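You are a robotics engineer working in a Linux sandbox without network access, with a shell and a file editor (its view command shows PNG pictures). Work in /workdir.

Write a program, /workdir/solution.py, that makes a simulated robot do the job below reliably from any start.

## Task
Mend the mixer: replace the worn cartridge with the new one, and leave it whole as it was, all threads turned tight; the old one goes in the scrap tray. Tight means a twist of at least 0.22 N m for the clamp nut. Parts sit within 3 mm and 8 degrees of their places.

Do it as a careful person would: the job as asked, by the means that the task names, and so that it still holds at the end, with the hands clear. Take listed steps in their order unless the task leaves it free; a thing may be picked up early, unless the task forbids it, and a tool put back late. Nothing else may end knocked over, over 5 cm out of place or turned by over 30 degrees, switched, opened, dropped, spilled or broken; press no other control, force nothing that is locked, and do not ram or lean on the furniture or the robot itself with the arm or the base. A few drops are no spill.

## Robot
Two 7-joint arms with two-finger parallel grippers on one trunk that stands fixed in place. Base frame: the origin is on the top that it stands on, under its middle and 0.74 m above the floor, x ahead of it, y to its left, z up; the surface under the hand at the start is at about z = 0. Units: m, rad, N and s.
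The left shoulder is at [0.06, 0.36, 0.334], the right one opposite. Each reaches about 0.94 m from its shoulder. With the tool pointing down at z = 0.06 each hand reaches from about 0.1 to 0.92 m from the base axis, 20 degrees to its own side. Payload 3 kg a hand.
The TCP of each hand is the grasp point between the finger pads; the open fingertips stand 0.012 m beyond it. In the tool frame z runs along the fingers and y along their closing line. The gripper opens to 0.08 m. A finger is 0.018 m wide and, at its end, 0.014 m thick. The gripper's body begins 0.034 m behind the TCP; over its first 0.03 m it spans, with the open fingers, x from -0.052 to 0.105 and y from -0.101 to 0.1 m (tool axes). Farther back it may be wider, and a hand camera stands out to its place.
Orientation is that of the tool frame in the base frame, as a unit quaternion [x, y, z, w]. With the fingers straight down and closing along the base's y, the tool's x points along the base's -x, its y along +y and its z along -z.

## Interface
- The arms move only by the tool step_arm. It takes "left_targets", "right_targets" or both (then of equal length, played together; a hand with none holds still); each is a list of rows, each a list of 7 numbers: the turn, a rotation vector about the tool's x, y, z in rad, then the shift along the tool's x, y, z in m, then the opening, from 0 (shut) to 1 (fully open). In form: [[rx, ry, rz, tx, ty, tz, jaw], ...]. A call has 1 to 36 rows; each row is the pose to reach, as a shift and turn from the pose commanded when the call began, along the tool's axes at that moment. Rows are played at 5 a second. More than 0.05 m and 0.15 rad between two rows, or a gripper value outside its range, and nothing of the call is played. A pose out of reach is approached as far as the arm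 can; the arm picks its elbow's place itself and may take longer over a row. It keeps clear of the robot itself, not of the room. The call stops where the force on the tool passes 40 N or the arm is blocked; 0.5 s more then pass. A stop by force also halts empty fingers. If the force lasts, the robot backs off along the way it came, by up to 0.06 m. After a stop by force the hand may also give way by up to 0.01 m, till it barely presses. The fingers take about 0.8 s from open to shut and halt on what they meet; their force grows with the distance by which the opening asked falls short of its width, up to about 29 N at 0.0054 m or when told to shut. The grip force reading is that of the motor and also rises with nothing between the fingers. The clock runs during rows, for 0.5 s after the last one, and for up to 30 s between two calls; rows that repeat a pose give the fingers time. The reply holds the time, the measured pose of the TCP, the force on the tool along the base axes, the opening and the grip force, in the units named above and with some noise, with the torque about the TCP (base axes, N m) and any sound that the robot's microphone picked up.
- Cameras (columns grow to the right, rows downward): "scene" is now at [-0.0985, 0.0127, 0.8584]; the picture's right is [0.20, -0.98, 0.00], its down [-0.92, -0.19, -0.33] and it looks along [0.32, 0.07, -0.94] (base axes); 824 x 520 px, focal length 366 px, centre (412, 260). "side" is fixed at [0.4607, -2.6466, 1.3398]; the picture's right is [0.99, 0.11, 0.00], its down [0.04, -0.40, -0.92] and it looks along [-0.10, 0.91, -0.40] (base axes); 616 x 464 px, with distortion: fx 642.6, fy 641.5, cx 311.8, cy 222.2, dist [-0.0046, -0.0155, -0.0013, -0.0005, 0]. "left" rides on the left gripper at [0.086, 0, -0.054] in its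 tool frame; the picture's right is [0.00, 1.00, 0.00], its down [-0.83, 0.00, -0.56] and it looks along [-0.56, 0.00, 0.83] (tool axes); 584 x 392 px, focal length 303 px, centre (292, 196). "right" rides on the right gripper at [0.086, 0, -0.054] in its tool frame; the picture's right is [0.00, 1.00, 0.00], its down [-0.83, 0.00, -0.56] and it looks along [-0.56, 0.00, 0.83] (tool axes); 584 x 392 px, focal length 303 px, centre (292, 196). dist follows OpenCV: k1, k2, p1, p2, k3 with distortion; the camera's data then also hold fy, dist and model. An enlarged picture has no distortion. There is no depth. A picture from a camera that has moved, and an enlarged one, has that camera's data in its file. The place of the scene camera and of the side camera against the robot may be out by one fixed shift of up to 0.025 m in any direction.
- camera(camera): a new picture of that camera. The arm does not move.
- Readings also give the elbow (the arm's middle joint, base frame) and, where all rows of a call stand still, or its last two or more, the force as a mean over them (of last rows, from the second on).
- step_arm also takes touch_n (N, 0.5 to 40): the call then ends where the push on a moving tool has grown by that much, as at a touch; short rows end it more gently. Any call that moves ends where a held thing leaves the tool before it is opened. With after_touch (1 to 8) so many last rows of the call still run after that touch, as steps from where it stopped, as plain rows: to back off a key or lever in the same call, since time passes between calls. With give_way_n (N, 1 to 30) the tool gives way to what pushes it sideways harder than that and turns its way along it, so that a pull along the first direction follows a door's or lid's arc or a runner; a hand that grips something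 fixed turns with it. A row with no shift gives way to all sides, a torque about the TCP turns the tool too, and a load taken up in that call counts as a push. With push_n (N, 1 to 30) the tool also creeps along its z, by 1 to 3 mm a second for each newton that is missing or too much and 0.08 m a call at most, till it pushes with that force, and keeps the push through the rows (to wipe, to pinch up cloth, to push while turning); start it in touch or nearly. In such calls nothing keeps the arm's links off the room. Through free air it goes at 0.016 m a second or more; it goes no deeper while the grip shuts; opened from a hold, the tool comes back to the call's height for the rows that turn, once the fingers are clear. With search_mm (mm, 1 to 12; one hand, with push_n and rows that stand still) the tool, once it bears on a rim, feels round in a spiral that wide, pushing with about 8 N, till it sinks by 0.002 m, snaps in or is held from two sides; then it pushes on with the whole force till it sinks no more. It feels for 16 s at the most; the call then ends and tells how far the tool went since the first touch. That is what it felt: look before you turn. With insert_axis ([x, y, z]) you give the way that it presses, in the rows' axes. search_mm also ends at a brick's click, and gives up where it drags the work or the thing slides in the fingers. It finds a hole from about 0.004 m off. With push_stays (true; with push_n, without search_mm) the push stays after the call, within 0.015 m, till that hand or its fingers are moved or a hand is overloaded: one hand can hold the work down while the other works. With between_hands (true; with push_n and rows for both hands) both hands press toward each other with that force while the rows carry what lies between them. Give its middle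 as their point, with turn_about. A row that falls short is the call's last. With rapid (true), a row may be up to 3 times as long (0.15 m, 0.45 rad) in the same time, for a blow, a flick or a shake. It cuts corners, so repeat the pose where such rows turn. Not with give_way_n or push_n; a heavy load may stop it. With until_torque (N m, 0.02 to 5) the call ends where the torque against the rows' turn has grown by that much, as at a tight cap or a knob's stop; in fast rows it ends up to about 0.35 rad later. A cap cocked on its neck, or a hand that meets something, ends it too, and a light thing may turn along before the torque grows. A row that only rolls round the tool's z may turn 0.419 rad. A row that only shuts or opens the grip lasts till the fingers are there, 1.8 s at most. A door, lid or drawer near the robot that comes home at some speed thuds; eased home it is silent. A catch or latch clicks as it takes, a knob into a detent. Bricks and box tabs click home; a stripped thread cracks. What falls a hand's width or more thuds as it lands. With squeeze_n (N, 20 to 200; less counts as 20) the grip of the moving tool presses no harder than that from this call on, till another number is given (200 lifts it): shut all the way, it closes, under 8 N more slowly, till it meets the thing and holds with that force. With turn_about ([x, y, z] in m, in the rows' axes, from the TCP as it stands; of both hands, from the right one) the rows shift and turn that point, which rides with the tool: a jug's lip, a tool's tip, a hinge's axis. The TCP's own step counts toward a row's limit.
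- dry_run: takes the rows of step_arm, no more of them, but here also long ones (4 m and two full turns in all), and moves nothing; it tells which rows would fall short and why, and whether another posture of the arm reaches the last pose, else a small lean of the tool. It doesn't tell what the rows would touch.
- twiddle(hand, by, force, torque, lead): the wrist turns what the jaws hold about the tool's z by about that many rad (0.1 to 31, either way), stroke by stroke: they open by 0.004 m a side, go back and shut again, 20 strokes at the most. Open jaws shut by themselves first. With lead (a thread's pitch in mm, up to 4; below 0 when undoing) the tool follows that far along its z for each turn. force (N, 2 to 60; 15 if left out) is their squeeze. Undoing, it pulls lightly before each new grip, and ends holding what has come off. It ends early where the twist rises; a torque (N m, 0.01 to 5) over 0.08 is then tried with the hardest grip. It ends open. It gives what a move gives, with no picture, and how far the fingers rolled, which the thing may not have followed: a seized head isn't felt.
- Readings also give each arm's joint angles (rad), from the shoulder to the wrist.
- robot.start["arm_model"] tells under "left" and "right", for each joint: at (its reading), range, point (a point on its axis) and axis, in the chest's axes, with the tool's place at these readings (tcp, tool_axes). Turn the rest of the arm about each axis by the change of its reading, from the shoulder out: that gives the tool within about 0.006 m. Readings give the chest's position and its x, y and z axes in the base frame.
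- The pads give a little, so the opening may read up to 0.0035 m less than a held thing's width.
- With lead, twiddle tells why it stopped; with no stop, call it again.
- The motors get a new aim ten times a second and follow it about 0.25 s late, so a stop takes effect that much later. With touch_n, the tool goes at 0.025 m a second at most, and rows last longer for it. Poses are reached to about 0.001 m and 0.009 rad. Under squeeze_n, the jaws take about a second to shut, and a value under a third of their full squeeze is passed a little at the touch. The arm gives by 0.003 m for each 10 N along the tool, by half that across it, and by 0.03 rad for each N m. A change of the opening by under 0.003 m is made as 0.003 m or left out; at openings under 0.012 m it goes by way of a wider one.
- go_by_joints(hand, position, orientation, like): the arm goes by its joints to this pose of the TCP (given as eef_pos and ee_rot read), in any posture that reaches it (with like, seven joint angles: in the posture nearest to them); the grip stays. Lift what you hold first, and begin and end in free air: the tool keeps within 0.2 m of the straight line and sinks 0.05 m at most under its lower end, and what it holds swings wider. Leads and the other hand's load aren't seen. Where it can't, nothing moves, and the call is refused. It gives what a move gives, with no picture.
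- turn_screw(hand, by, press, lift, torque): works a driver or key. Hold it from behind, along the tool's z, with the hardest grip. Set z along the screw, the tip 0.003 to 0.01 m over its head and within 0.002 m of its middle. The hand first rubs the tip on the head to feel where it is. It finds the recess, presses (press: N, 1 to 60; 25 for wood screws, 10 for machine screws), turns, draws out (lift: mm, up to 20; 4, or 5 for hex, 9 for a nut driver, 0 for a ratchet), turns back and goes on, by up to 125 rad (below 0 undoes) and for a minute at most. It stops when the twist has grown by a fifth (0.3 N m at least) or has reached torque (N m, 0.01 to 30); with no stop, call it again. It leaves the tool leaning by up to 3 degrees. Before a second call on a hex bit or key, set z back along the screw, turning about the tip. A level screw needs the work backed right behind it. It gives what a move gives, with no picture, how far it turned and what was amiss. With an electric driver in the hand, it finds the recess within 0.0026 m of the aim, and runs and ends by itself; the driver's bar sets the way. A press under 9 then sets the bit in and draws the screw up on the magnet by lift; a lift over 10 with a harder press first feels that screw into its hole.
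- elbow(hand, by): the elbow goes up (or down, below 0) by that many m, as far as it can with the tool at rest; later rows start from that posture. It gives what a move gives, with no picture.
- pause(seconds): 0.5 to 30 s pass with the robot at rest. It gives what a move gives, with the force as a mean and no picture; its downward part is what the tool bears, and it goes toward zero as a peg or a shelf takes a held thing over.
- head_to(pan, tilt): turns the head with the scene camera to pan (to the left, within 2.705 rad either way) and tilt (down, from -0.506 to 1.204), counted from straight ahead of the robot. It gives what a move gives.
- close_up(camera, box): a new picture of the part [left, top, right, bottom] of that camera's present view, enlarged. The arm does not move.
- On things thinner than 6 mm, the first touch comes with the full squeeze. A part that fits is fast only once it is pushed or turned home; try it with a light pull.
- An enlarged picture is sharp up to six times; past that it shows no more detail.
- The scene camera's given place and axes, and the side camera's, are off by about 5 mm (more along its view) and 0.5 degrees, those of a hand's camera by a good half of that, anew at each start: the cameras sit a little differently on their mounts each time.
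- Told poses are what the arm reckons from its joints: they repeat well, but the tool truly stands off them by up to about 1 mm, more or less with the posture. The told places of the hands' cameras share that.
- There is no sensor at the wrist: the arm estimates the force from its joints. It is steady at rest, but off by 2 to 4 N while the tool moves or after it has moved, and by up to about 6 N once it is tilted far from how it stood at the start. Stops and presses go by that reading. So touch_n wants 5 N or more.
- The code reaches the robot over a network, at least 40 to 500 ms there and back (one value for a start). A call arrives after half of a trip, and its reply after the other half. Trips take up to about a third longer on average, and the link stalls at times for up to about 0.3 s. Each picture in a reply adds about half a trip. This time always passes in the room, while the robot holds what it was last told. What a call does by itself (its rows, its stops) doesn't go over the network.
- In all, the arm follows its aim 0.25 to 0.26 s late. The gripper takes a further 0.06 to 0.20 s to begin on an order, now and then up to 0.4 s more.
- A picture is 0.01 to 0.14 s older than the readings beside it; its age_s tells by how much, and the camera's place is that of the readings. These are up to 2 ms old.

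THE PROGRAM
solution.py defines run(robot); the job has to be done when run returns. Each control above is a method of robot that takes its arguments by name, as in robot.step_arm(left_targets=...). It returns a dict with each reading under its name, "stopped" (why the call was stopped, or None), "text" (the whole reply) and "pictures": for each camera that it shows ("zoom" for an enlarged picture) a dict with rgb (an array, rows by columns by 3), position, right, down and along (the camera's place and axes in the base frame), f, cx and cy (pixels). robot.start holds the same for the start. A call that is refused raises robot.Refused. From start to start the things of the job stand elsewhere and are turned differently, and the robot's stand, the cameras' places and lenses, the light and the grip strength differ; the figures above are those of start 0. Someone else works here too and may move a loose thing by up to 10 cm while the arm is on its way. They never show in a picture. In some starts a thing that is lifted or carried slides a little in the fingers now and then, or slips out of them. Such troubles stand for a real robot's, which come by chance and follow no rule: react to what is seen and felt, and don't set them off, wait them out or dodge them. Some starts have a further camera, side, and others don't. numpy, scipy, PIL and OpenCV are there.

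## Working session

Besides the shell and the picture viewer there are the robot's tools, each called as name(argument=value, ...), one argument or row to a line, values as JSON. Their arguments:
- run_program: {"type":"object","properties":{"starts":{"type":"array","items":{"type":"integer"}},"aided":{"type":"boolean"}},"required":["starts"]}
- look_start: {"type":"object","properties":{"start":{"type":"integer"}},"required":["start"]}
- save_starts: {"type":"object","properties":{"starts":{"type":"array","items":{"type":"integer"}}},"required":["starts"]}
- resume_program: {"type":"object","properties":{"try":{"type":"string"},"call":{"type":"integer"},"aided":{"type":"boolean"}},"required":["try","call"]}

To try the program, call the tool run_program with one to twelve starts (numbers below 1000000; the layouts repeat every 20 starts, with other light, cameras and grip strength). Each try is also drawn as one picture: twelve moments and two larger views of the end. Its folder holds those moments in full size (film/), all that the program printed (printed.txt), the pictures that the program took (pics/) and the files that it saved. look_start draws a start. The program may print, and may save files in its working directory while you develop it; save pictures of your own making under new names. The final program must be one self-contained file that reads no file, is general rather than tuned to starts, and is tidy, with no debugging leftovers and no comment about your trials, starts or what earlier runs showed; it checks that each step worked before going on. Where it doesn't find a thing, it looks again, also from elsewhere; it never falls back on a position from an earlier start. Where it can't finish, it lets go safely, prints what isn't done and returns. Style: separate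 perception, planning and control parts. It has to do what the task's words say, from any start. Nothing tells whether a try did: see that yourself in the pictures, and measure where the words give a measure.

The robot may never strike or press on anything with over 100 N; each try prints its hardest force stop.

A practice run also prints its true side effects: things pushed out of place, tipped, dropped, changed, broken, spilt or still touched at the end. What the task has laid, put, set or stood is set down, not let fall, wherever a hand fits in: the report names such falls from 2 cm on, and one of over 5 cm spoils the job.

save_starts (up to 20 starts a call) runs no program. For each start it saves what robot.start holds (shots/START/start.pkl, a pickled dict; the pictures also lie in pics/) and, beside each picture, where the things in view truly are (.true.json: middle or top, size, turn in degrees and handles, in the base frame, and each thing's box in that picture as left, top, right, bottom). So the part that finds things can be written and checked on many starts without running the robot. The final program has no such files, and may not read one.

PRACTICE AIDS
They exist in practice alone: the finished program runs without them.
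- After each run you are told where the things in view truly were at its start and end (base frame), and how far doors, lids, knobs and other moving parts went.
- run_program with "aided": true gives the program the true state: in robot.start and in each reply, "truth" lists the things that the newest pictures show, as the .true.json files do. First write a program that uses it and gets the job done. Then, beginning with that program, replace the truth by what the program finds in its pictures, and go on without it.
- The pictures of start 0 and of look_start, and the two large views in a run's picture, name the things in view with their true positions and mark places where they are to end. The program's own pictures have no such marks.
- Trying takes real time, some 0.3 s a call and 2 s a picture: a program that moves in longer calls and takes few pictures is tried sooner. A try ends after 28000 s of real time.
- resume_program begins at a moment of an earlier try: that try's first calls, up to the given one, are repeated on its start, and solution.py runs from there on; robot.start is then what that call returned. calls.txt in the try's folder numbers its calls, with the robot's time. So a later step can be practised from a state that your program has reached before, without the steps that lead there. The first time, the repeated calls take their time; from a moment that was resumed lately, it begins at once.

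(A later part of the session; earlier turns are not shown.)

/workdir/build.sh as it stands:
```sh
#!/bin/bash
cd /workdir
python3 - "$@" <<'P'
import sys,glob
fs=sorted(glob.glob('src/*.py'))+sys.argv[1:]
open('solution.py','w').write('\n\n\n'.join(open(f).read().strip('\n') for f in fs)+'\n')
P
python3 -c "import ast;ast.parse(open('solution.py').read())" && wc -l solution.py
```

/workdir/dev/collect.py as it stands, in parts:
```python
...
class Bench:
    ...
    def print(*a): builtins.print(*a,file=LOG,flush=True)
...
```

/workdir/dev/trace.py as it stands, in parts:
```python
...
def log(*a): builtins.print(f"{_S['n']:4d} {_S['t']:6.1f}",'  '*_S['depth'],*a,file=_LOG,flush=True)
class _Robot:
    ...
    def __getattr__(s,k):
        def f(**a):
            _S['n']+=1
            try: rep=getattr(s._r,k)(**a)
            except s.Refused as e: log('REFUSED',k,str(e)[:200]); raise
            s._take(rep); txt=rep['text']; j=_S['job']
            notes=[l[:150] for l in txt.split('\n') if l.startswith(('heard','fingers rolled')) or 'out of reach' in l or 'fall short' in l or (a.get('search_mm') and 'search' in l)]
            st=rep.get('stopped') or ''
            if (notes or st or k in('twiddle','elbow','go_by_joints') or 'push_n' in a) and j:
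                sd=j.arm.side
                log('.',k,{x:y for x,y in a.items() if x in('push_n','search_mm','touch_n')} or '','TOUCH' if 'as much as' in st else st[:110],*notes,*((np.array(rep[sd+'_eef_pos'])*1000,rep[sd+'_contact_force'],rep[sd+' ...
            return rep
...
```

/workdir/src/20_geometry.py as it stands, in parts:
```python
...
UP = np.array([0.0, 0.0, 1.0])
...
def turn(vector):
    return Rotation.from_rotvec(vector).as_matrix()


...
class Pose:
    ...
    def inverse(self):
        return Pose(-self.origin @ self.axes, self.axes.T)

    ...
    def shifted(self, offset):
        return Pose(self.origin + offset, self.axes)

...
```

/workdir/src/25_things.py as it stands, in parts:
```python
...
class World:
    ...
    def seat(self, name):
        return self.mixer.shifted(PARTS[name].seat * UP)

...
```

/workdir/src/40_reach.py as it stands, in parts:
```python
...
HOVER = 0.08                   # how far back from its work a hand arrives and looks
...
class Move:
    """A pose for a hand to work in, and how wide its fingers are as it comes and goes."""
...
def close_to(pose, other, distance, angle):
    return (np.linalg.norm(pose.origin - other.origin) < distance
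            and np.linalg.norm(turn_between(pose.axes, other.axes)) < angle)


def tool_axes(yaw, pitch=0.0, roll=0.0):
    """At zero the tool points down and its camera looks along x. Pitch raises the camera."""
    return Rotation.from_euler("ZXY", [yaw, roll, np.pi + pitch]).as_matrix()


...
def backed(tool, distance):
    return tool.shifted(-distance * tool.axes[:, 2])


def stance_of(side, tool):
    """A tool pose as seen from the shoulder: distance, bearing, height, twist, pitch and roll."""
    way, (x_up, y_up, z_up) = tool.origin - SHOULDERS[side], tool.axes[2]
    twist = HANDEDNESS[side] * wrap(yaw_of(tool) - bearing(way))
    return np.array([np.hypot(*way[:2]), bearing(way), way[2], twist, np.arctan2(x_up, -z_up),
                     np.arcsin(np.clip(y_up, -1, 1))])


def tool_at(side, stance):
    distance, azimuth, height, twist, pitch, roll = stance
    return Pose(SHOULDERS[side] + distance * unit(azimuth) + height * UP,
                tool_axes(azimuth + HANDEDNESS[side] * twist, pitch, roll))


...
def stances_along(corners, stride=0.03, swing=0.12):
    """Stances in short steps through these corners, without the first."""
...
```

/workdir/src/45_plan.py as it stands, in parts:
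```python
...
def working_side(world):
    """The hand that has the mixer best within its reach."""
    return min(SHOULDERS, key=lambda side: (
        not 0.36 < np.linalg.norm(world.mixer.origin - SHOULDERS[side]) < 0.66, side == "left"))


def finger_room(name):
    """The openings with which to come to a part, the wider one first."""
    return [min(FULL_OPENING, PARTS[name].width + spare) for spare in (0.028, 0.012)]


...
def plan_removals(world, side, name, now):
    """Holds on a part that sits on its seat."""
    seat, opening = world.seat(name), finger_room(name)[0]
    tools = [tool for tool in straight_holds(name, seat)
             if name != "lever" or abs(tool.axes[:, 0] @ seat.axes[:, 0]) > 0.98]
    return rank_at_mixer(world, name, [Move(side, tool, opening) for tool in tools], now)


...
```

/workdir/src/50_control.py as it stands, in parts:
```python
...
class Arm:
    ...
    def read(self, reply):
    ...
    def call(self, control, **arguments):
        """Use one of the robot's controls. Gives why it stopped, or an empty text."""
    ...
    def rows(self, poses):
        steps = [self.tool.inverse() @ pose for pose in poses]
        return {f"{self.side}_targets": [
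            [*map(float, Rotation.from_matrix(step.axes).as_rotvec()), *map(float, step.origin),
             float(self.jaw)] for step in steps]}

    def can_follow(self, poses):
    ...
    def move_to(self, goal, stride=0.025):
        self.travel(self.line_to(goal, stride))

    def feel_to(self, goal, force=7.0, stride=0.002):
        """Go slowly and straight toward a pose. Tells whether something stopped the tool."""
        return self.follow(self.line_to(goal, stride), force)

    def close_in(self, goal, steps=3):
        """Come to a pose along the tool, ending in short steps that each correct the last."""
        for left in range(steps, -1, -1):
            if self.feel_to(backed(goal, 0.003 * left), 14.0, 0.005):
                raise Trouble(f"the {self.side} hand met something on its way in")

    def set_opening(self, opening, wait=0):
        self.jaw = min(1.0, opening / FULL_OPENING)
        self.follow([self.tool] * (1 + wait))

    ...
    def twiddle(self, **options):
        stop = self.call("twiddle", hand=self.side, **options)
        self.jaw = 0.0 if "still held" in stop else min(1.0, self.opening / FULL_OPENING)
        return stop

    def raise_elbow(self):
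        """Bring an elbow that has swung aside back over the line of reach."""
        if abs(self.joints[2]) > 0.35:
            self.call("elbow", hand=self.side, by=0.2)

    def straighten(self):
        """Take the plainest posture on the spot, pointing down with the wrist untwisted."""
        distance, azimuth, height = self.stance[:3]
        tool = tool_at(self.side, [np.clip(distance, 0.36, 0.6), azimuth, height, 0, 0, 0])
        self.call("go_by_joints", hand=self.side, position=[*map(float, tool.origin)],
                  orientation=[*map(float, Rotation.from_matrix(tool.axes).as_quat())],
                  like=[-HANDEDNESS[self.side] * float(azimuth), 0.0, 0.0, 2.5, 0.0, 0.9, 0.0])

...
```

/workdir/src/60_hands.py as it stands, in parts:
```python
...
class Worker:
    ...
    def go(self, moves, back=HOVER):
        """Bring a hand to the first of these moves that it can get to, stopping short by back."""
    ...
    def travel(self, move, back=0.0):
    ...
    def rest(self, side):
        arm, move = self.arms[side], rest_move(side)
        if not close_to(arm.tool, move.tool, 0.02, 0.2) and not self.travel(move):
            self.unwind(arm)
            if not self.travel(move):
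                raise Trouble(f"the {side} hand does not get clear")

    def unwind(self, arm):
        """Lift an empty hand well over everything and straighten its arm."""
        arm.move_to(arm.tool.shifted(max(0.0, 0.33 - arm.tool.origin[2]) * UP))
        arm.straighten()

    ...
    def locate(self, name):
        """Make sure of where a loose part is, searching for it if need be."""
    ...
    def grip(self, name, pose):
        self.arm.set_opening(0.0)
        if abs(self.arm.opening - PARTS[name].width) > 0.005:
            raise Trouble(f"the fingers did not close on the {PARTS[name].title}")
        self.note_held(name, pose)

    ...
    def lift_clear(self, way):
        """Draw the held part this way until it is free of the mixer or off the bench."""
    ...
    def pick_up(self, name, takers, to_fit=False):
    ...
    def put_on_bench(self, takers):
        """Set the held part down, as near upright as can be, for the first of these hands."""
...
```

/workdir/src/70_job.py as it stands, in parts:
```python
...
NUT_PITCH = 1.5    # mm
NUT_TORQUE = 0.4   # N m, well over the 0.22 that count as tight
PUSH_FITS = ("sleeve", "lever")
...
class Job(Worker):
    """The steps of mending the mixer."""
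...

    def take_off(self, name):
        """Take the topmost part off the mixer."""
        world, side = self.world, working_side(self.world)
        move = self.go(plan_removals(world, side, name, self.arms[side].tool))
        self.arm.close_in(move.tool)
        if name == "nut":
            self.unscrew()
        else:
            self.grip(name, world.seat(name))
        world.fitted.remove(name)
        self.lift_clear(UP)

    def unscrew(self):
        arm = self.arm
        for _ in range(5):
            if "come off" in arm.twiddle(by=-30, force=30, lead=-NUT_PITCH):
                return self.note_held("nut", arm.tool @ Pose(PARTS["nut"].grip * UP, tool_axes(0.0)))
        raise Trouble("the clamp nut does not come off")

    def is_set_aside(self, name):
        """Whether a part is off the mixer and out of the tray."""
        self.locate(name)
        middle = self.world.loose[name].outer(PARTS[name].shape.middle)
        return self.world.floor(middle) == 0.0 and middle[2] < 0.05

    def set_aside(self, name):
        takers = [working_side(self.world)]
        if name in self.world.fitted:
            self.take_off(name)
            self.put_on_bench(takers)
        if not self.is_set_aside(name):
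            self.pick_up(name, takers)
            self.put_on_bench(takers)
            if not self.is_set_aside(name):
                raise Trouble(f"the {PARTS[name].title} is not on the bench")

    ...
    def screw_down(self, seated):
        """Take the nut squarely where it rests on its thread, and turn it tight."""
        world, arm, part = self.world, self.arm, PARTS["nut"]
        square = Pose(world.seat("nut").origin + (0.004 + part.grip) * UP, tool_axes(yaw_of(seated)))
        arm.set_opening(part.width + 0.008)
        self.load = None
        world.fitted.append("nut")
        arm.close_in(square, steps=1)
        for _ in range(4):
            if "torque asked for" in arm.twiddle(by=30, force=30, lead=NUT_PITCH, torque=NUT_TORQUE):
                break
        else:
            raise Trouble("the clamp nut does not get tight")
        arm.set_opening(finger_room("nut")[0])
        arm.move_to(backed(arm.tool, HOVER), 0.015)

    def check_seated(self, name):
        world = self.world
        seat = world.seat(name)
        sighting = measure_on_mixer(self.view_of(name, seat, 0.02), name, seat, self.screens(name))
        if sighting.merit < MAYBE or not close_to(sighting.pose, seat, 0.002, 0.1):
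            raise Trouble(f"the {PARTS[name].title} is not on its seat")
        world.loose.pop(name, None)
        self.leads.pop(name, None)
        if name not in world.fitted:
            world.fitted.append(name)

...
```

```bash
cd /workdir && head -90 runs/018_start3/log.txt | cut -c1-230
```

```text
   8   19.0  = go right [220.2  72.7 210. ] twist,pitch,roll [25. -0.  0.]
  11   23.4  = go right [228.9  50.9 210. ] twist,pitch,roll [-67.  -0.   0.]
  15   30.0  = go right [228.9  50.9 210. ] twist,pitch,roll [90. -0.  0.]
  16   30.0  = calibrate [-1.7  2.8 -0.8] [ 2.7 -1.3 -3.6] mixer [231.4  50.1   0. ] 179.9 at[231.4  50.1  88. ] tilt 0 ERR[-0.6  0.1  0. ] (true tilt 0)
  16   30.0  > survey
  20   38.4    = find_tray m0.53(0.55,0.74,1.00) [ 337.9 -132.     0. ] true [0.336, -0.133, 0.004]
  21   38.4  = find_anywhere new m0.59 [276. 173.  -0.] t0 | m0.13 [244.  41.  98.] t32 TRUE [0.276, 0.172, 0.036] 0
  21   38.4  > set_aside lever
  24   50.5    = go right [231.4  50.1 139. ] twist,pitch,roll [57. -0.  0.]
  30   60.8    . step_arm   heard: pop [231.1  50.1 152.4] [-0.6, 1.6, -1.8] 
  32   62.2    = find_in_hand m0.45(0.45,1.00,1.00)
  32   62.2    = check_hold lever [-3.1  0.1 17. ] lean -0.1 o 0.0473 at[234.4  50.3 152.7] tilt 0 ERR[ 2.6  0.3 -1.3] dh -0.2 (true tilt 0)
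  32   62.2    > put_on_bench
  34   65.9      = go right [357.   19.1  17. ] twist,pitch,roll [37.  0.  0.]
  35   65.9      = is_bare True
  36   65.9      = find_in_hand m0.50(0.50,1.00,1.00)
  36   65.9      = check_hold lever [-1.   0.4 16.2] lean 0.0 o 0.0473 at[357.3  20.3  80.5] tilt 0 ERR[-0.4  0.7 -0.5] dh 0.5 (true tilt 0)
  38   72.7      . step_arm {'touch_n': 7.0} TOUCH [357.3  20.2  15.5] [-0.6, -0.1, 1.0] 
  41   76.0      = find_again lever m0.46(0.46,1.00,0.98) at[357.8  20.1  -0.4] tilt 0 ERR[-0.9  0.5 -0.4] dh 0.3 (true tilt 0)
  41   76.0  > set_aside sleeve
  43   79.2    = go right [231.4  50.1 106. ] twist,pitch,roll [27. -0.  0.]
  49   89.3    . step_arm   heard: pop [231.5  50.1 119.4] [-0.5, 0.1, 0.0] 
  51   91.3    = find_in_hand m0.58(0.58,1.00,0.91)
  51   91.3    = check_hold sleeve [ 0.3  0.2 18.1] lean 0.1 o 0.0547 at[231.2  50.9 153.5] tilt 0 ERR[-0.8 -0.1 -0.5] (true tilt 0)
  51   91.3    > put_on_bench
  53   94.9      = go right [360.3 119.9  18.1] twist,pitch,roll [28. -0.  0.]
  54   94.9      = is_bare True
  55   94.9      = find_in_hand m0.53(0.53,1.00,0.91)
  55   94.9      = check_hold sleeve [-0.   0.4 17.9] lean 0.1 o 0.0547 at[360.  120.   80.1] tilt 0 ERR[-1.  -0.   0.1] (true tilt 0)
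  57  101.8      . step_arm {'touch_n': 7.0} TOUCH [361.4 120.5  17.6] [0.0, -0.5, 1.2] 
  60  105.0      = find_again sleeve m0.60(0.60,1.00,1.00) at[360.9 120.3   0.5] tilt 0 ERR[-1.1 -0.7  0.5] (true tilt 0)
  60  105.0  > set_aside nut
  62  108.1    = go right [231.4  50.1 106.5] twist,pitch,roll [27. -0.  0.]
  67  183.5    . twiddle   fingers rolled: -17.104 [231.8  49.3 110.6] [0.1, -0.2, 0.5] [-0.194, 0.55, 1.251, 2.519, -0.949, 0.661, -3.417]
  68  217.2    . twiddle  it has come off its thread and is still held fingers rolled: -6.283 [231.8  49.7 117. ] [-1.4, -0.5, 0.2] [-0.234, 0.572, 1.299, 2.515, -0.962, 0.698, -3.412]
  71  221.4    = find_in_hand m0.57(0.57,1.00,1.00)
  71  221.4    = check_hold nut [-0.1  0.3 15.9] lean -0.1 o 0.0483 at[232.4  49.8 152.1] tilt 1 ERR[-0.6 -0.2  0.1] (true tilt 1)
  71  221.4    > put_on_bench
  72  221.4      . dry_run   right hand would fall short: row 25, 26, 27, 28, 29, 30, 31, 32, 33, 34 (row 25: joint 2, 7 at its end (1 is at the shoulder); short by 0.001 m and 2.
  73  221.4      . dry_run   right hand would fall short: row 20, 21, 22, 23, 24, 25, 26, 27, 28, 29, 30, 31, 32, 33, 34 (row 20: joint 2, 7 at its end (1 is at the shoulder); sho
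  74  221.4      . dry_run   right hand would fall short: row 15, 16, 17, 18, 19, 20, 21, 22, 23, 24, 25, 26, 27, 28, 29, 30, 31, 32, 33, 34 (row 15: the arm would meet the other 
  75  221.4      . dry_run   right hand would fall short: row 25 (row 25: the arm would meet the other arm; short by 0.008 m and 5.096 rad; another posture of the arm reaches the 
  76  221.4      . dry_run   right hand would fall short: row 29 (row 29: the arm would meet the other arm; short by 0.004 m and 4.782 rad; another posture of the arm reaches the 
  77  221.4      . dry_run   right hand would fall short: row 24, 25, 26, 27, 28, 29, 30, 31, 32, 33, 34 (row 24: joint 2, 7 at its end (1 is at the shoulder); short by 0.001 m an
  78  221.4      . dry_run   right hand would fall short: row 12, 13, 14, 15, 16, 17, 18, 19, 20, 21, 22, 23, 24, 25, 26, 27, 28, 29, 30, 31, 32, 33, 34 (row 12: the arm would mee
  79  221.4      . dry_run   right hand would fall short: row 29 (row 29: the arm would meet the other arm; short by 0.003 m and 4.782 rad; another posture of the arm reaches the 
  80  221.4      . dry_run   right hand would fall short: row 28 (row 28: the arm would meet the other arm; short by 0.005 m and 5.376 rad; another posture of the arm reaches the 
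  81  221.4      . dry_run   right hand would fall short: row 21, 22, 23, 24, 25, 26, 27, 28, 29, 30, 31, 32, 33, 34 (row 21: joint 7 at its end (1 is at the shoulder); short by 0
  82  221.4      . dry_run   right hand would fall short: row 18, 19, 20, 21, 22, 23, 24, 25, 26, 27, 28, 29, 30, 31, 32, 33, 34 (row 18: the arm would meet the other arm; short b
  83  221.4      . dry_run   right hand would fall short: row 28, 32 (row 28: the arm would meet the other arm; short by 0.01 m and 5.55 rad; another posture of the arm reaches th
  86  231.1      = go right [100.2 140.2  15.9] twist,pitch,roll [-80.   0.  -0.]
  87  231.1      = is_bare True
  88  231.1      = find_in_hand m0.53(0.53,0.99,1.00)
  88  231.1      = check_hold nut [-0.7 -0.  16. ] lean 0.0 o 0.0483 at[ 99.4 140.   80. ] tilt 0 ERR[-0.6 -0.   0. ] (true tilt 0)
  90  237.7      . step_arm {'touch_n': 7.0} TOUCH [100.2 141.   15.6] [0.4, -0.3, 0.1] 
  93  240.9      = find_again nut m0.52(0.55,0.73,1.00) at[ 99.7 140.4  -0.3] tilt 0 ERR[-1.3  0.4 -0.3] (true tilt 0)
  93  240.9  > set_aside ring
  94  240.9    . dry_run   right hand would fall short: row 4 (row 4: the arm would meet the other arm; short by 0.016 m and 0.0 rad; another posture of the arm reaches the last
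  95  240.9    . dry_run   right hand would fall short: row 4, 5 (row 4: the arm would meet the other arm; short by 0.016 m and 0.0 rad; another posture of the arm reaches the l
  96  240.9    . dry_run   right hand would fall short: row 4 (row 4: the arm would meet the other arm; short by 0.016 m and 0.0 rad; another posture of the arm reaches the last
  97  240.9    . dry_run   right hand would fall short: row 4 (row 4: the arm would meet the other arm; short by 0.016 m and 0.0 rad; another posture of the arm reaches the last
  98  240.9    . dry_run   right hand would fall short: row 4 (row 4: the arm would meet the other arm; short by 0.016 m and 0.0 rad; another posture of the arm reaches the last
  99  240.9    . dry_run   right hand would fall short: row 4, 5 (row 4: the arm would meet the other arm; short by 0.016 m and 0.0 rad; another posture of the arm reaches the l
 100  240.9    . dry_run   right hand would fall short: row 4 (row 4: the arm would meet the other arm; short by 0.016 m and 0.0 rad; another posture of the arm reaches the last
 101  240.9    . dry_run   right hand would fall short: row 4 (row 4: the arm would meet the other arm; short by 0.016 m and 0.0 rad; another posture of the arm reaches the last
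 102  240.9    . dry_run   right hand would fall short: row 4 (row 4: the arm would meet the other arm; short by 0.016 m and 0.0 rad; another posture of the arm reaches the last
 103  240.9    . dry_run   right hand would fall short: row 4, 5 (row 4: the arm would meet the other arm; short by 0.016 m and 0.0 rad; another posture of the arm reaches the l
 104  240.9    . dry_run   right hand would fall short: row 4 (row 4: the arm would meet the other arm; short by 0.016 m and 0.0 rad; another posture of the arm reaches the last
 105  240.9    . dry_run   right hand would fall short: row 4 (row 4: the arm would meet the other arm; short by 0.016 m and 0.0 rad; another posture of the arm reaches the last
 106  240.9    . dry_run   right hand would fall short: row 4 (row 4: the arm would meet the other arm; short by 0.016 m and 0.0 rad; another posture of the arm reaches the last
 107  240.9    . dry_run   right hand would fall short: row 4, 5 (row 4: the arm would meet the other arm; short by 0.016 m and 0.0 rad; another posture of the arm reaches the l
 108  240.9    . dry_run   right hand would fall short: row 4 (row 4: the arm would meet the other arm; short by 0.016 m and 0.0 rad; another posture of the arm reaches the last
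 109  240.9    . dry_run   right hand would fall short: row 4 (row 4: the arm would meet the other arm; short by 0.016 m and 0.0 rad; another posture of the arm reaches the last
 110  240.9    . dry_run   right hand would fall short: row 4 (row 4: the arm would meet the other arm; short by 0.016 m and 0.0 rad; another posture of the arm reaches the last
 111  240.9    . dry_run   right hand would fall short: row 4, 5, 6 (row 4: the arm would meet the other arm; short by 0.016 m and 0.0 rad; another posture of the arm reaches th
 112  240.9    . dry_run   right hand would fall short: row 4 (row 4: the arm would meet the other arm; short by 0.016 m and 0.0 rad; another posture of the arm reaches the last
 113  240.9    . dry_run   right hand would fall short: row 4 (row 4: the arm would meet the other arm; short by 0.016 m and 0.0 rad; another posture of the arm reaches the last
 114  240.9    . dry_run   right hand would fall short: row 4 (row 4: the arm would meet the other arm; short by 0.016 m and 0.0 rad; another posture of the arm reaches the last
 115  240.9    . dry_run   right hand would fall short: row 4, 5 (row 4: the arm would meet the other arm; short by 0.016 m and 0.0 rad; another posture of the arm reaches the l
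 116  240.9    . dry_run   right hand would fall short: row 4 (row 4: the arm would meet the other arm; short by 0.016 m and 0.0 rad; another posture of the arm reaches the last
 117  240.9    . dry_run   right hand would fall short: row 4 (row 4: the arm would meet the other arm; short by 0.016 m and 0.0 rad; another posture of the arm reaches the last
 118  240.9    . dry_run   right hand would fall short: row 4 (row 4: the arm would meet the other arm; short by 0.016 m and 0.0 rad; another posture of the arm reaches the last
 119  240.9    . dry_run   right hand would fall short: row 4, 5 (row 4: the arm would meet the other arm; short by 0.016 m and 0.0 rad; another posture of the arm reaches the l
 120  240.9    . dry_run   right hand would fall short: row 4 (row 4: the arm would meet the other arm; short by 0.016 m and 0.0 rad; another posture of the arm reaches the last
 121  240.9    . dry_run   right hand would fall short: row 4 (row 4: the arm would meet the other arm; short by 0.016 m and 0.0 rad; another posture of the arm reaches the last
 122  240.9    . dry_run   right hand would fall short: row 4 (row 4: the arm would meet the other arm; short by 0.016 m and 0.0 rad; another posture of the arm reaches the last
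 123  240.9    . dry_run   right hand would fall short: row 4, 5, 6 (row 4: the arm would meet the other arm; short by 0.016 m and 0.0 rad; another posture of the arm reaches th
 124  240.9    . dry_run   right hand would fall short: row 4 (row 4: the arm would meet the other arm; short by 0.016 m and 0.0 rad; another posture of the arm reaches the last
 125  240.9    . dry_run   right hand would fall short: row 4 (row 4: the arm would meet the other arm; short by 0.016 m and 0.0 rad; another posture of the arm reaches the last
 126  240.9    . dry_run   right hand would fall short: row 4 (row 4: the arm would meet the other arm; short by 0.016 m and 0.0 rad; another posture of the arm reaches the last
```

```bash
cd /workdir
cat > dev/probe.py <<'E'
def run(robot):
    np.set_printoptions(suppress=True,precision=2)
    j=Job(robot); j.rest('left'); j.rest('right'); a=j.arm
    def show(t): print(t,np.array(a.joints),a.tool.origin*1000,np.degrees(stance_of('right',a.tool)[3]).round())
    def spin(to):
        s=a.stance; e=s.copy(); e[3]=to
        a.travel([tool_at('right',x) for x in stances_along([s,e])])
    for spot in ([.232,.05,.25],[.282,.15,.25]):
        j.travel(Move('right',Pose(np.array(spot),tool_axes(1.0)),.08)); show('there')
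        try: spin(-3.2)
        except Trouble as e: print(e)
        show('wound')
        if spot[1]<.1:
            r=robot.elbow(hand='right',by=0.2); a.read(r); show('elbow first'); print(r['text'][:200].split('\n')[0])
        spin(0.0); show('unwound')
        for k in range(2):
            t=a.tool; r=robot.elbow(hand='right',by=0.2); a.read(r); show('elbow'); print(r['time_s'],r['stopped'],r['right_elbow'])
E
./build.sh dev/probe.py
```

```text
2043 solution.py
```

run_program(
  starts=[3],
  aided=true,
)

```text
start 3: the program ran to its end; ended at 51 s after 22 calls; force stops 0; side effects: none; picture: runs/019_start3/film.png
truly, at the start (base frame, m): new cartridge middle [0.276, 0.172, 0.036], turned -100.0 degrees; cover sleeve middle [0.232, 0.05, 0.104], turned -90.0 degrees; mixer lever middle [0.202, 0.05, 0.139], turned -90.0 degrees; scrap tray top [0.336, -0.133, 0.004], turned -75.0 degrees; mixer leaflet middle [0.574, 0.127, 0.133], turned -84.0 degrees
truly, at the end (base frame, m): new cartridge middle [0.276, 0.172, 0.036], turned -100.0 degrees; cover sleeve middle [0.232, 0.05, 0.104], turned -90.0 degrees; mixer lever middle [0.202, 0.05, 0.139], turned -90.0 degrees; scrap tray top [0.336, -0.133, 0.004], turned -75.0 degrees; mixer leaflet middle [0.574, 0.127, 0.133], turned -84.0 degrees; scrap tray middle [0.336, -0.133, 0.014], turned -75.0 degrees
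there [ 0.71 -0.22  0.47  2.52  0.13  0.83  0.07] [232.   49.8 250.7] 10.0
wound [ 1.04 -0.2   0.13  2.52  0.04  0.81 -3.23] [232.   49.5 250.7] 177.0
elbow first [ 1.04 -0.2   0.13  2.52  0.04  0.81 -3.23] [232.1  49.5 250.8] 177.0
time_s: 23.5
unwound [ 0.7  -0.22  0.47  2.51  0.13  0.83 -0.11] [232.2  49.4 250.7] -0.0
elbow [ 0.7  -0.21  0.47  2.51  0.13  0.83 -0.11] [232.2  49.4 250.7] -0.0
31.4 None [0.0388, -0.3281, 0.6581]
elbow [ 0.7  -0.21  0.47  2.51  0.13  0.83 -0.11] [232.2  49.4 250.7] -0.0
32.3 None [0.0388, -0.3281, 0.6581]
there [ 0.67  0.13  0.5   2.15 -0.08  0.88  0.22] [282.6 149.9 250.8] 9.0
wound [ 0.48  0.16  0.7   2.14 -0.13  0.89 -3.1 ] [282.5 149.7 250. ] 177.0
unwound [ 0.7   0.13  0.47  2.14 -0.08  0.88  0.06] [282.1 149.8 249.9] -0.0
elbow [ 0.7   0.13  0.47  2.14 -0.08  0.88  0.06] [282.1 149.8 249.9] -0.0
49.6 None [0.1239, -0.2581, 0.638]
elbow [ 0.7   0.13  0.47  2.14 -0.08  0.88  0.06] [282.1 149.8 249.9] -0.0
50.5 None [0.1239, -0.2581, 0.638]
```

```bash
cd /workdir && python3 - <<'P'
p='/workdir/src/50_control.py'; s=open(p).read()
s=s.replace('''        steps = [self.tool.inverse() @ pose for pose in poses]
        return {f"{self.side}_targets": [
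            [*map(float, Rotation.from_matrix(step.axes).as_rotvec()), *map(float, step.origin),
             float(self.jaw)] for step in steps]}
''','''        """The rows for these poses, with turns that run on past half a turn."""
        rows, last = [], np.zeros(3)
        for pose in poses:
            step = self.tool.inverse() @ pose
            short = Rotation.from_matrix(step.axes).as_rotvec()
            long = short * (1 - 2 * np.pi / max(np.linalg.norm(short), 1e-9))
            last = short if np.linalg.norm(short - last) <= np.linalg.norm(long - last) else long
            rows.append([float(value) for value in (*last, *step.origin, self.jaw)])
        return {f"{self.side}_targets": rows}
''')
s=s.replace('''    def raise_elbow(self):
        """Bring an elbow that has swung aside back over the line of reach."""
        if abs(self.joints[2]) > 0.35:
            self.call("elbow", hand=self.side, by=0.2)
''','''    def untwist(self):
        """Turn the wrist back on the spot, and bring up an elbow that has swung aside."""
        stances = stances_along([self.stance, self.stance * [1, 1, 1, 0, 1, 1]])
        self.travel([tool_at(self.side, stance) for stance in stances] or [self.tool])
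        self.call("elbow", hand=self.side, by=0.2)
''')
open(p,'w').write(s)
p='/workdir/src/70_job.py'; s=open(p).read()
s=s.replace('''        world.fitted.remove(name)
        self.lift_clear(UP)
''','''        world.fitted.remove(name)
        self.lift_clear(UP)
        if name == "nut":
            self.arm.untwist()
''')
s=s.replace('''        arm.set_opening(finger_room("nut")[0])
        arm.move_to(backed(arm.tool, HOVER), 0.015)
''','''        arm.set_opening(finger_room("nut")[0])
        arm.move_to(backed(arm.tool, HOVER), 0.015)
        arm.untwist()
''')
open(p,'w').write(s)
p='/workdir/dev/trace.py'; s=open(p).read()
s=s.replace("notes=[l[:150] for l","notes=[l[l.find('(row'):][:110] if k=='dry_run' else l[:150] for l")
open(p,'w').write(s)
P
./build.sh dev/trace.py
cat > lg <<'E'
#!/bin/bash
# lg RUNGLOB [pattern] : filtered log
for d in /workdir/runs/$1; do echo "## $(basename $d)"; if [ -n "$2" ]; then grep -E "$2" $d/log.txt; else cat $d/log.txt; fi | sed 's/  */ /g' | cut -c1-${W:-190} | awk '{k=($4=="dry_run"); if(k&&p){c++}else{if(c)print "   (+"c" dry)"; c=0; print}; p=k}'; done
E
chmod +x lg
```

```text
2108 solution.py
```

run_program(
  starts=[3],
  aided=true,
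)

```text
start 3: the program ran to its end; ended at 1526 s after 407 calls; force stops 1, the hardest at 40 N; side effects: none; picture: runs/020_start3/film.png
truly, at the start (base frame, m): new cartridge middle [0.276, 0.172, 0.036], turned -100.0 degrees; cover sleeve middle [0.232, 0.05, 0.104], turned -90.0 degrees; mixer lever middle [0.202, 0.05, 0.139], turned -90.0 degrees; scrap tray top [0.336, -0.133, 0.004], turned -75.0 degrees; mixer leaflet middle [0.574, 0.127, 0.133], turned -84.0 degrees
truly, at the end (base frame, m): new cartridge middle [0.23, 0.05, 0.104], turned -91.0 degrees; pressure ring middle [0.232, 0.051, 0.105], turned -52.0 degrees; clamp nut middle [0.261, 0.199, 0.011], turned -37.0 degrees; cover sleeve middle [0.362, 0.12, 0.016], turned -100.0 degrees; mixer lever middle [0.33, 0.018, 0.016], turned -86.0 degrees; worn cartridge middle [0.336, -0.132, 0.04], turned -85.0 degrees; scrap tray top [0.336, -0.133, 0.004], turned -75.0 degrees
trying again: the right arm fell short
trying again: the right arm fell short
trying again: the right arm fell short
trying again: the right arm fell short
trying again: the right arm fell short
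trying again: the right arm fell short
trying again: the right arm fell short
trying again: the right arm fell short
Stopped: the right arm fell short. Not done: fit the clamp nut; fit the cover sleeve; fit the lever; see that the worn cartridge is in the tray, and clear the hands
cpu 26 calls 407
```

```bash
cd /workdir && ./lg 020_start3 | awk '$1>=66' | grep -vE "is_bare|find_in_hand m0.[4-9]" | head -112
```

```text
 67 183.4 . twiddle fingers rolled: -17.104 [231.5 49.8 111.8] [0.2, -1.0, -0.3] [-0.195, 0.548, 1.257, 2.517, -0.944, 0.665, -3.426]
 68 217.3 . twiddle it has come off its thread and is still held fingers rolled: -6.283 [231.4 49.1 118. ] [-0.8, -0.9, -0.6] [-0.241, 0.565, 1.302, 2.52, -0.955, 0.688, -3.419]
 71 221.4 = check_hold nut [-0.6 0.2 17.2] lean -0.5 o 0.0481 at[231.8 48.5 151.1] tilt 1 ERR[-0.2 -0.5 0.1] (true tilt 1)
 74 231.3 . elbow right hand out of reach, approached as far as the arm can: row 1 [231.3 49.1 168.1] [0.1, 0.2, 0.8] [-0.728, 0.058, 1.888, 2.581, -0.089, 0.581, 0.061]
 74 231.3 !! set_aside the right arm fell short
 74 231.3 > recover
 78 237.2 = check_hold nut [-0.9 0.2 17. ] lean -0.5 o 0.0481 at[230.9 49.5 166.9] tilt 1 ERR[-0.1 0.5 -0.1] (true tilt 1)
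 78 237.2 > put_on_bench
 80 241.1 = go right [100. 139.2 17.1] twist,pitch,roll [10. 1. -0.]
 82 241.1 = check_hold nut [-1.2 0.2 16.9] lean -0.5 o 0.0481 at[100.3 141.6 79.2] tilt 0 ERR[-0.7 0.6 0.2] (true tilt 1)
 84 247.6 . step_arm {'touch_n': 7.0} stopped in row 13 (right hand): the force on the tool passed its limit at 40 N (the readings are from after th [100.3 139.6 16.9] [-0.3, -0.7, 1.2] 
 84 247.6 !! put_on_bench the right hand was stopped: stopped in row 13 (right hand): the force on the tool passed its limit at 40 N (the readings are from after the stop); the commanded pos
 85 248.6 . step_arm {'touch_n': 7.0} TOUCH [100.5 139.6 16.9] [1.3, 0.1, 0.7] 
 87 252.0 > set_aside nut
 87 252.0 > inspect nut [100.6 140.6 11. ]
 89 253.5 = go right [100.6 140.6 106. ] twist,pitch,roll [18. -0. 0.]
 90 253.5 = examine nut 1 m0.68 at[100.6 139.9 0. ] tilt 0 ERR[-0.4 -0.1 0. ] (true tilt 0)
 90 253.5 = inspect at[100.6 139.9 0. ] tilt 0 ERR[-0.4 -0.1 0. ] (true tilt 0)
 90 253.5 > set_aside ring
 92 257.2 = go right [231.3 50.2 114.5] twist,pitch,roll [-3. -0. 0.]
 100 269.1 = check_hold ring [-0.3 0.1 14.3] lean 0.3 o 0.0369 at[231.1 50.5 153. ] tilt 0 ERR[0.1 0.5 0. ] (true tilt 0)
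 100 269.1 > put_on_bench
 102 272.9 = go right [180.3 199.7 14.4] twist,pitch,roll [-42. -0. 0.]
 104 272.9 = check_hold ring [-0.2 0.1 14.3] lean 0.4 o 0.0369 at[179.7 199. 80. ] tilt 0 ERR[-1.3 0. 0. ] (true tilt 1)
 106 279.6 . step_arm {'touch_n': 7.0} TOUCH [179.9 200.1 14.1] [-0.8, 0.5, 0.5] 
 109 283.0 = find_again ring m0.68(0.68,0.99,1.00) at[179.9 199.8 0.2] tilt 0 ERR[-1.1 -0.2 0.2] (true tilt 0)
 109 283.0 > scrap
 109 283.0 > survey
 114 294.1 = find_tray m0.52(0.53,0.77,1.00) [ 338.3 -131.5 -0. ] true [0.336, -0.133, 0.004]
 117 303.2 = go right [231.3 50.2 117. ] twist,pitch,roll [27. -0. 0.]
 125 314.6 = check_hold old [-1.2 -0.1 49.5] lean -1.4 o 0.0228 at[232.4 51.4 115.1] tilt 1 ERR[0.9 0.4 0.1] (true tilt 0)
 125 314.6 > put_in_tray
 127 318.1 = go right [ 338.3 -131.5 53.6] twist,pitch,roll [-6. 1. 0.]
 128 318.1 = find_tray m0.57(0.57,0.99,0.83) [ 335.5 -132.2 -0.1] true None
 129 318.1 = check_hold old [-2.1 0.1 49.2] lean -1.6 o 0.0228 at[ 339.4 -130.7 85.1] tilt 1 ERR[-0.1 1.2 1.1] (true tilt 1)
 131 325.3 . step_arm {'touch_n': 7.0} TOUCH [ 339.1 -131.4 53.7] [0.1, -0.5, 1.1] 
 134 328.8 = find_again old m0.64(0.64,0.85,1.00) at[ 337.7 -131.5 4. ] tilt 0 ERR[0.2 0.4 0. ] (true tilt 0)
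 134 328.8 > fit new
 134 328.8 > pick_up new
 134 328.8 > inspect new [277.5 172.8 35.2]
 136 332.7 = go right [277.5 172.8 130.2] twist,pitch,roll [23. -0. 0.]
 137 332.7 = examine new 1 m0.69 at[277.5 172.5 0.1] tilt 1 ERR[0.1 0.7 0.1] dh -179.4 (true tilt 0)
 137 332.7 = turn_to_tab lead 6.3 at[277.5 172.5 0.1] tilt 1 ERR[0.1 0.7 0.1] dh 0.6 (true tilt 0)
 139 337.9 = go right [278.8 171.9 130.4] twist,pitch,roll [-67. -0. 0.]
 140 337.9 = examine new 2 m0.41 at[277.1 172.3 0.9] tilt 1 ERR[-0.4 0.6 0.9] dh 179.7 (true tilt 0)
 140 337.9 = turn_to_tab lead 15.6 at[277.1 172.3 0.9] tilt 1 ERR[-0.4 0.6 0.9] dh -0.3 (true tilt 0)
 140 337.9 = inspect at[277.1 172.3 0.9] tilt 1 ERR[-0.4 0.6 0.9] dh -0.3 (true tilt 0)
 142 346.1 = go right [277.6 171.9 49.9] twist,pitch,roll [58. 0. 1.]
 143 346.1 = find_again new m0.60(0.60,0.96,1.00) at[277.3 172.5 0.4] tilt 0 ERR[-0.1 0.8 0.4] dh -0.3 (true tilt 0)
 150 356.5 = check_hold new [-1.4 0.3 49.7] lean -1.3 o 0.023 at[279.4 171.7 79.2] tilt 1 ERR[ 0.9 1. -0.8] dh -0.2 (true tilt 0)
 150 356.5 > insert new
 152 359.2 = go right [231.2 49.9 164.7] twist,pitch,roll [47. 1. -0.]
 153 359.2 = check_hold new [-1.1 0.4 49.1] lean -1.2 o 0.023 at[230.7 50.3 114.9] tilt 0 ERR[0.2 0.3 0.9] dh -0.3 (true tilt 1)
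 157 366.5 . step_arm {'touch_n': 7.0} TOUCH [232.1 49.5 117.4] [-0.2, -1.1, 1.0] 
 160 369.8 = measure_on_mixer new m0.61 at[231.5 49.9 68.5] tilt 0 ERR[ 0. -0.1 0.5] dh -0.0 (true tilt 0)
 160 369.8 > fit ring
 160 369.8 > pick_up ring
 162 376.1 = go right [179.9 199.8 14.7] twist,pitch,roll [-32. 0. -0.]
 163 376.1 = find_again ring m0.64(0.64,1.00,1.00) at[179.8 199.7 0.4] tilt 0 ERR[-1.2 -0.3 0.4] (true tilt 0)
 170 386.2 = check_hold ring [-0.7 -0.1 15.7] lean -0.1 o 0.0359 at[179. 200.1 78.3] tilt 0 ERR[-1. 1.1 -0.7] (true tilt 0)
 170 386.2 > insert ring
 172 389.3 = go right [231.3 49.5 169.2] twist,pitch,roll [-33. 0. 0.]
 173 389.3 = check_hold ring [-0.9 -0.1 15.6] lean -0.8 o 0.0359 at[231.3 50.7 155.2] tilt 1 ERR[-0.7 0.7 -0.8] (true tilt 0)
 177 396.9 . step_arm {'touch_n': 7.0} TOUCH [231.5 50.3 115.1] [0.5, -0.6, 1.6] 
 180 400.3 = measure_on_mixer ring m0.56 at[231.6 49.3 101.5] tilt 0 ERR[-0.4 -0.7 1.5] (true tilt 0)
 180 400.3 > fit nut
 180 400.3 > pick_up nut
 182 404.3 = go right [100.7 139.9 14.5] twist,pitch,roll [2. 0. 0.]
 183 404.3 = find_again nut m0.55(0.55,0.93,1.00) at[100.8 140.1 -0. ] tilt 1 ERR[-0.2 0.1 -0. ] (true tilt 0)
 190 414.6 = check_hold nut [-0.6 0.2 14.3] lean -0.6 o 0.0488 at[101. 140.4 79.6] tilt 0 ERR[-1. 0.4 -0.4] (true tilt 0)
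 190 414.6 > insert nut
 192 417.9 = go right [231.4 49.7 167.8] twist,pitch,roll [-22. 1. -0.]
 193 417.9 = check_hold nut [-0.7 0.4 13.9] lean -0.8 o 0.0488 at[231.1 50.3 153.7] tilt 0 ERR[-0.9 1.3 -0.3] (true tilt 0)
 197 424.7 . step_arm {'touch_n': 7.0} TOUCH [231.5 50.2 110. ] [-2.4, -8.8, 10.0] 
 201 496.4 . twiddle fingers rolled: 17.628 [231.1 49.6 105.2] [0.7, -1.2, 0.3] [0.784, 0.164, 0.365, 2.588, -0.159, 0.398, 1.653]
 202 521.7 . twiddle the twist at the wrist rose to the torque asked for fingers rolled: 0.733 [229.8 50.8 105.7] [0.7, -1.0, 0.0] [0.295, 0.237, 0.817, 2.569, -0.414, 0.442, -1.203]
 206 529.7 . elbow right hand out of reach, approached as far as the arm can: row 1 [229.7 50.4 185.7] [-0.6, -0.4, 0.2] [0.0, -0.159, 1.204, 2.567, 0.25, 0.648, -0.183]
 206 529.7 !! insert the right arm fell short
 206 529.7 > recover
 209 535.3 > fit nut
 211 537.1 = go right [231.3 50.2 106.5] twist,pitch,roll [-3. -0. 0.]
 216 612.7 . twiddle fingers rolled: -16.581 [231.8 49.6 110.8] [0.1, -0.8, -0.3] [-0.269, 0.742, 1.333, 2.489, -1.119, 0.829, -3.3]
 217 631.5 . twiddle it has come off its thread and is still held fingers rolled: -3.142 [231.4 50.4 116.7] [-0.5, -0.6, -0.3] [-0.283, 0.726, 1.351, 2.492, -1.093, 0.82, -3.32]
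 220 635.9 = check_hold nut [-1.1 0. 16. ] lean -0.7 o 0.0486 at[232.1 48.8 152.6] tilt 1 ERR[ 0.1 -0.2 -0.4] (true tilt 1)
 223 645.6 . elbow right hand out of reach, approached as far as the arm can: row 1 [231.1 49.7 169. ] [-0.2, -1.3, -1.1] [-0.707, 0.07, 1.868, 2.58, -0.119, 0.583, 0.094]
 223 645.6 !! fit the right arm fell short
 223 645.6 > recover
 227 651.4 = check_hold nut [-1.7 0.2 15.8] lean -0.7 o 0.0486 at[231.7 51.7 167.8] tilt 1 ERR[-0.3 0.7 -0.2] (true tilt 1)
 227 651.4 > put_on_bench
 229 654.9 = go right [259.8 198.5 15.8] twist,pitch,roll [-5. 1. 0.]
 231 654.9 = check_hold nut [-2.1 0.3 16. ] lean -0.7 o 0.0486 at[260.1 201.7 80.6] tilt 0 ERR[ 0.1 0.7 -0.4] (true tilt 0)
 233 661.6 . step_arm {'touch_n': 7.0} TOUCH [259.6 199.6 15.7] [0.2, -1.6, 1.2] 
 236 665.0 = find_again nut m0.56(0.56,0.91,1.00) at[259.7 199.6 0. ] tilt 0 ERR[-0.3 -0.4 0. ] (true tilt 0)
 236 665.0 > fit nut
 236 665.0 > pick_up nut
 238 666.7 = go right [259.7 199.6 14.5] twist,pitch,roll [-4. 0. -0.]
 239 666.7 = find_again nut m0.55(0.55,0.90,1.00) at[259.7 199.6 0. ] tilt 0 ERR[-0.3 -0.4 0. ] (true tilt 0)
 246 676.9 = check_hold nut [-0.6 0.2 14.9] lean -0.3 o 0.0486 at[260.3 200.4 79.9] tilt 0 ERR[ 0.3 0.4 -0.1] (true tilt 0)
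 246 676.9 > insert nut
 248 680.2 = go right [231.2 49.6 168.4] twist,pitch,roll [-3. 0. -0.]
 249 680.2 = check_hold nut [-0.5 0. 14.7] lean -0.2 o 0.0486 at[230.8 50.1 153.9] tilt 0 ERR[-0.2 0.1 -0.1] (true tilt 0)
 253 687.1 . step_arm {'touch_n': 7.0} TOUCH [231.8 50. 111. ] [0.5, -1.2, 0.9] 
 257 749.5 . twiddle fingers rolled: 15.01 [231. 50. 108.] [-1.0, -1.6, 0.9] [-0.531, -0.719, 1.827, 2.499, 1.131, 0.785, 1.644]
 258 791.5 . twiddle the twist at the wrist rose to the torque asked for fingers rolled: 3.892 [231. 51.6 107.1] [-0.7, -0.5, 0.4] [-1.068, -0.239, 2.313, 2.567, 0.438, 0.442, -1.066]
 262 798.3 . elbow right hand out of reach, approached as far as the arm can: row 1 [230.9 50.9 187. ] [-0.5, -0.4, -0.1] [-1.028, 0.108, 2.19, 2.573, -0.152, 0.627, 0.11]
 262 798.3 !! insert the right arm fell short
 262 798.3 > recover
 265 803.9 > fit nut
 267 805.7 = go right [231.3 50.2 106.5] twist,pitch,roll [-3. -0. 0.]
 272 874.6 . twiddle fingers rolled: -12.584 [231.7 49.8 109. ] [-0.3, -1.3, -0.7] [-1.133, -0.215, 2.363, 2.567, 0.319, 0.454, -3.437]
 273 907.6 . twiddle it has come off its thread and is still held fingers rolled: -6.283 [232.2 50. 114.5] [0.4, -1.4, -0.9] [-1.105, -0.197, 2.328, 2.571, 0.318, 0.463, -3.444]
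 276 911.8 = check_hold nut [-0.8 0.1 14.6] lean -0.3 o 0.0479 at[231.4 49.2 153.9] tilt 1 ERR[-0.6 -0.8 -0.1] (true tilt 0)
```

```bash
cd /workdir && python3 - <<'P'
p='/workdir/src/50_control.py'; s=open(p).read()
a=s.index('    def untwist(self):'); b=s.index('    def straighten(self):')
s=s[:a]+s[b:]
open(p,'w').write(s)
p='/workdir/src/70_job.py'; s=open(p).read()
a=s.index('    def take_off(self, name):'); b=s.index('    def is_set_aside')
s=s[:a]+'''    def take_off(self, name):
        """Take the topmost part off the mixer."""
        world, side = self.world, working_side(self.world)
        move = self.go(plan_removals(world, side, name, self.arms[side].tool))
        self.arm.close_in(move.tool)
        if name == "nut":
            self.unscrew()
            return self.pick_up(name, [side])
        self.grip(name, world.seat(name))
        world.fitted.remove(name)
        self.lift_clear(UP)

    def unscrew(self):
        """Undo the nut and leave it resting on its thread, for the arm has to unwind."""
        world, arm = self.world, self.arm
        for _ in range(3):
            if "come off" in arm.twiddle(by=-30, force=30, lead=-NUT_PITCH):
                arm.feel_to(arm.tool.shifted(-0.02 * UP))
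                break
        world.fitted.remove("nut")
        world.loose["nut"] = world.seat("nut").shifted(THREAD * UP)
        self.leave_nut()

    def leave_nut(self):
        self.arm.set_opening(finger_room("nut")[0])
        self.unwind(self.arm)

'''+s[b:]
s=s.replace('''        arm.set_opening(finger_room("nut")[0])
        arm.move_to(backed(arm.tool, HOVER), 0.015)
        arm.untwist()
''','''        self.leave_nut()
        self.go(plan_removals(world, arm.side, "nut", arm.tool))
''')
s=s.replace("(0.004 + part.grip) * UP","(THREAD + part.grip) * UP")
s=s.replace('''NUT_TORQUE =''','''THREAD = 0.004     # how far above its seat the nut rests when it is off its thread
NUT_TORQUE =''')
s=s.replace('''        if name in self.world.fitted:
            self.take_off(name)
            self.put_on_bench(takers)
        if not self.is_set_aside(name):''','''        if name == "nut" and name not in self.world.fitted:
            self.note_if_threaded()
        if name in self.world.fitted:
            self.take_off(name)
            self.put_on_bench(takers)
        if not self.is_set_aside(name):''')
s=s.replace('''    def is_set_aside(self, name):''','''    def note_if_threaded(self):
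        """A nut that sits lower than it would rest is still on its thread."""
        world = self.world
        self.locate("nut")
        if np.linalg.norm(world.loose["nut"].origin - world.seat("nut").origin) < 0.6 * THREAD:
            del world.loose["nut"]
            world.fitted.append("nut")

    def is_set_aside(self, name):''')
s=s.replace("not close_to(sighting.pose, seat, 0.002, 0.1)","not close_to(sighting.pose, seat, 0.0025, 0.1)")
open(p,'w').write(s)
P
./build.sh dev/trace.py
```

```text
2118 solution.py
```

run_program(
  starts=[0,1,16],
  aided=true,
)

```text
start 0: the program ran to its end; ended at 698 s after 323 calls; force stops 0; side effects: none; picture: runs/021_start0/film.png
truly, at the start (base frame, m): new cartridge middle [0.147, 0.134, 0.036], turned 20.0 degrees; cover sleeve middle [0.282, 0.0, 0.104], turned -90.0 degrees; mixer lever middle [0.252, 0.0, 0.139], turned -90.0 degrees; scrap tray top [0.168, -0.143, 0.004], turned -115.0 degrees; mixer leaflet middle [0.551, -0.066, 0.133], turned -91.0 degrees
truly, at the end (base frame, m): new cartridge middle [0.281, 0.0, 0.104], turned -94.0 degrees; cover sleeve middle [0.282, 0.0, 0.104], turned -90.0 degrees; mixer lever middle [0.252, 0.0, 0.14], turned -90.0 degrees; worn cartridge middle [0.17, -0.14, 0.04], turned -170.0 degrees; scrap tray top [0.168, -0.143, 0.004], turned -115.0 degrees
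trying again: a part slipped out of the right hand
The mixer is whole again, and the worn cartridge is in the scrap tray.
cpu 34 calls 323

start 1: the program ran to its end; ended at 972 s after 468 calls; force stops 1, the hardest at 111 N; side effects: none; picture: runs/021_start1/film.png
truly, at the start (base frame, m): new cartridge middle [0.174, -0.03, 0.036], turned -22.0 degrees; cover sleeve middle [0.182, 0.1, 0.104], turned -90.0 degrees; mixer lever middle [0.152, 0.1, 0.139], turned -90.0 degrees; scrap tray top [0.101, -0.131, 0.004], turned -89.0 degrees; mixer leaflet middle [0.406, 0.104, 0.133], turned -101.0 degrees
truly, at the end (base frame, m): new cartridge middle [0.18, 0.1, 0.104], turned -91.0 degrees; cover sleeve middle [0.182, 0.1, 0.104], turned -49.0 degrees; mixer lever middle [0.152, 0.1, 0.139], turned -89.0 degrees; worn cartridge middle [0.103, -0.13, 0.04], turned -175.0 degrees; scrap tray top [0.101, -0.131, 0.004], turned -89.0 degrees; mixer leaflet middle [0.402, 0.184, 0.133], turned -109.0 degrees
trying again: the right hand was stopped: stopped in row 9 (right hand): the arm was blocked (forearm on something outside); the commanded pose is now the measured one
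trying again: the right arm fell short
trying again: the new cartridge is nowhere to be seen
trying again: the new cartridge is nowhere to be seen
trying again: a part slipped out of the right hand
trying again: no hand gets there
The mixer is whole again, and the worn cartridge is in the scrap tray.
cpu 97 calls 468

start 16: the program ran to its end; ended at 658 s after 299 calls; force stops 0; side effects: none; picture: runs/021_start16/film.png
truly, at the start (base frame, m): new cartridge middle [0.075, -0.075, 0.036], turned 115.0 degrees; cover sleeve middle [0.282, 0.0, 0.104], turned -90.0 degrees; mixer lever middle [0.252, 0.0, 0.139], turned -90.0 degrees; scrap tray top [0.385, -0.144, 0.004], turned -105.0 degrees; mixer leaflet middle [0.614, 0.008, 0.133], turned -80.0 degrees; scrap tray middle [0.385, -0.144, 0.014], turned -105.0 degrees
truly, at the end (base frame, m): cover sleeve middle [0.282, 0.0, 0.104], turned -79.0 degrees; mixer lever middle [0.252, 0.0, 0.139], turned -91.0 degrees; worn cartridge middle [0.384, -0.146, 0.04], turned -90.0 degrees; scrap tray top [0.385, -0.144, 0.004], turned -105.0 degrees
The mixer is whole again, and the worn cartridge is in the scrap tray.
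cpu 26 calls 299
```

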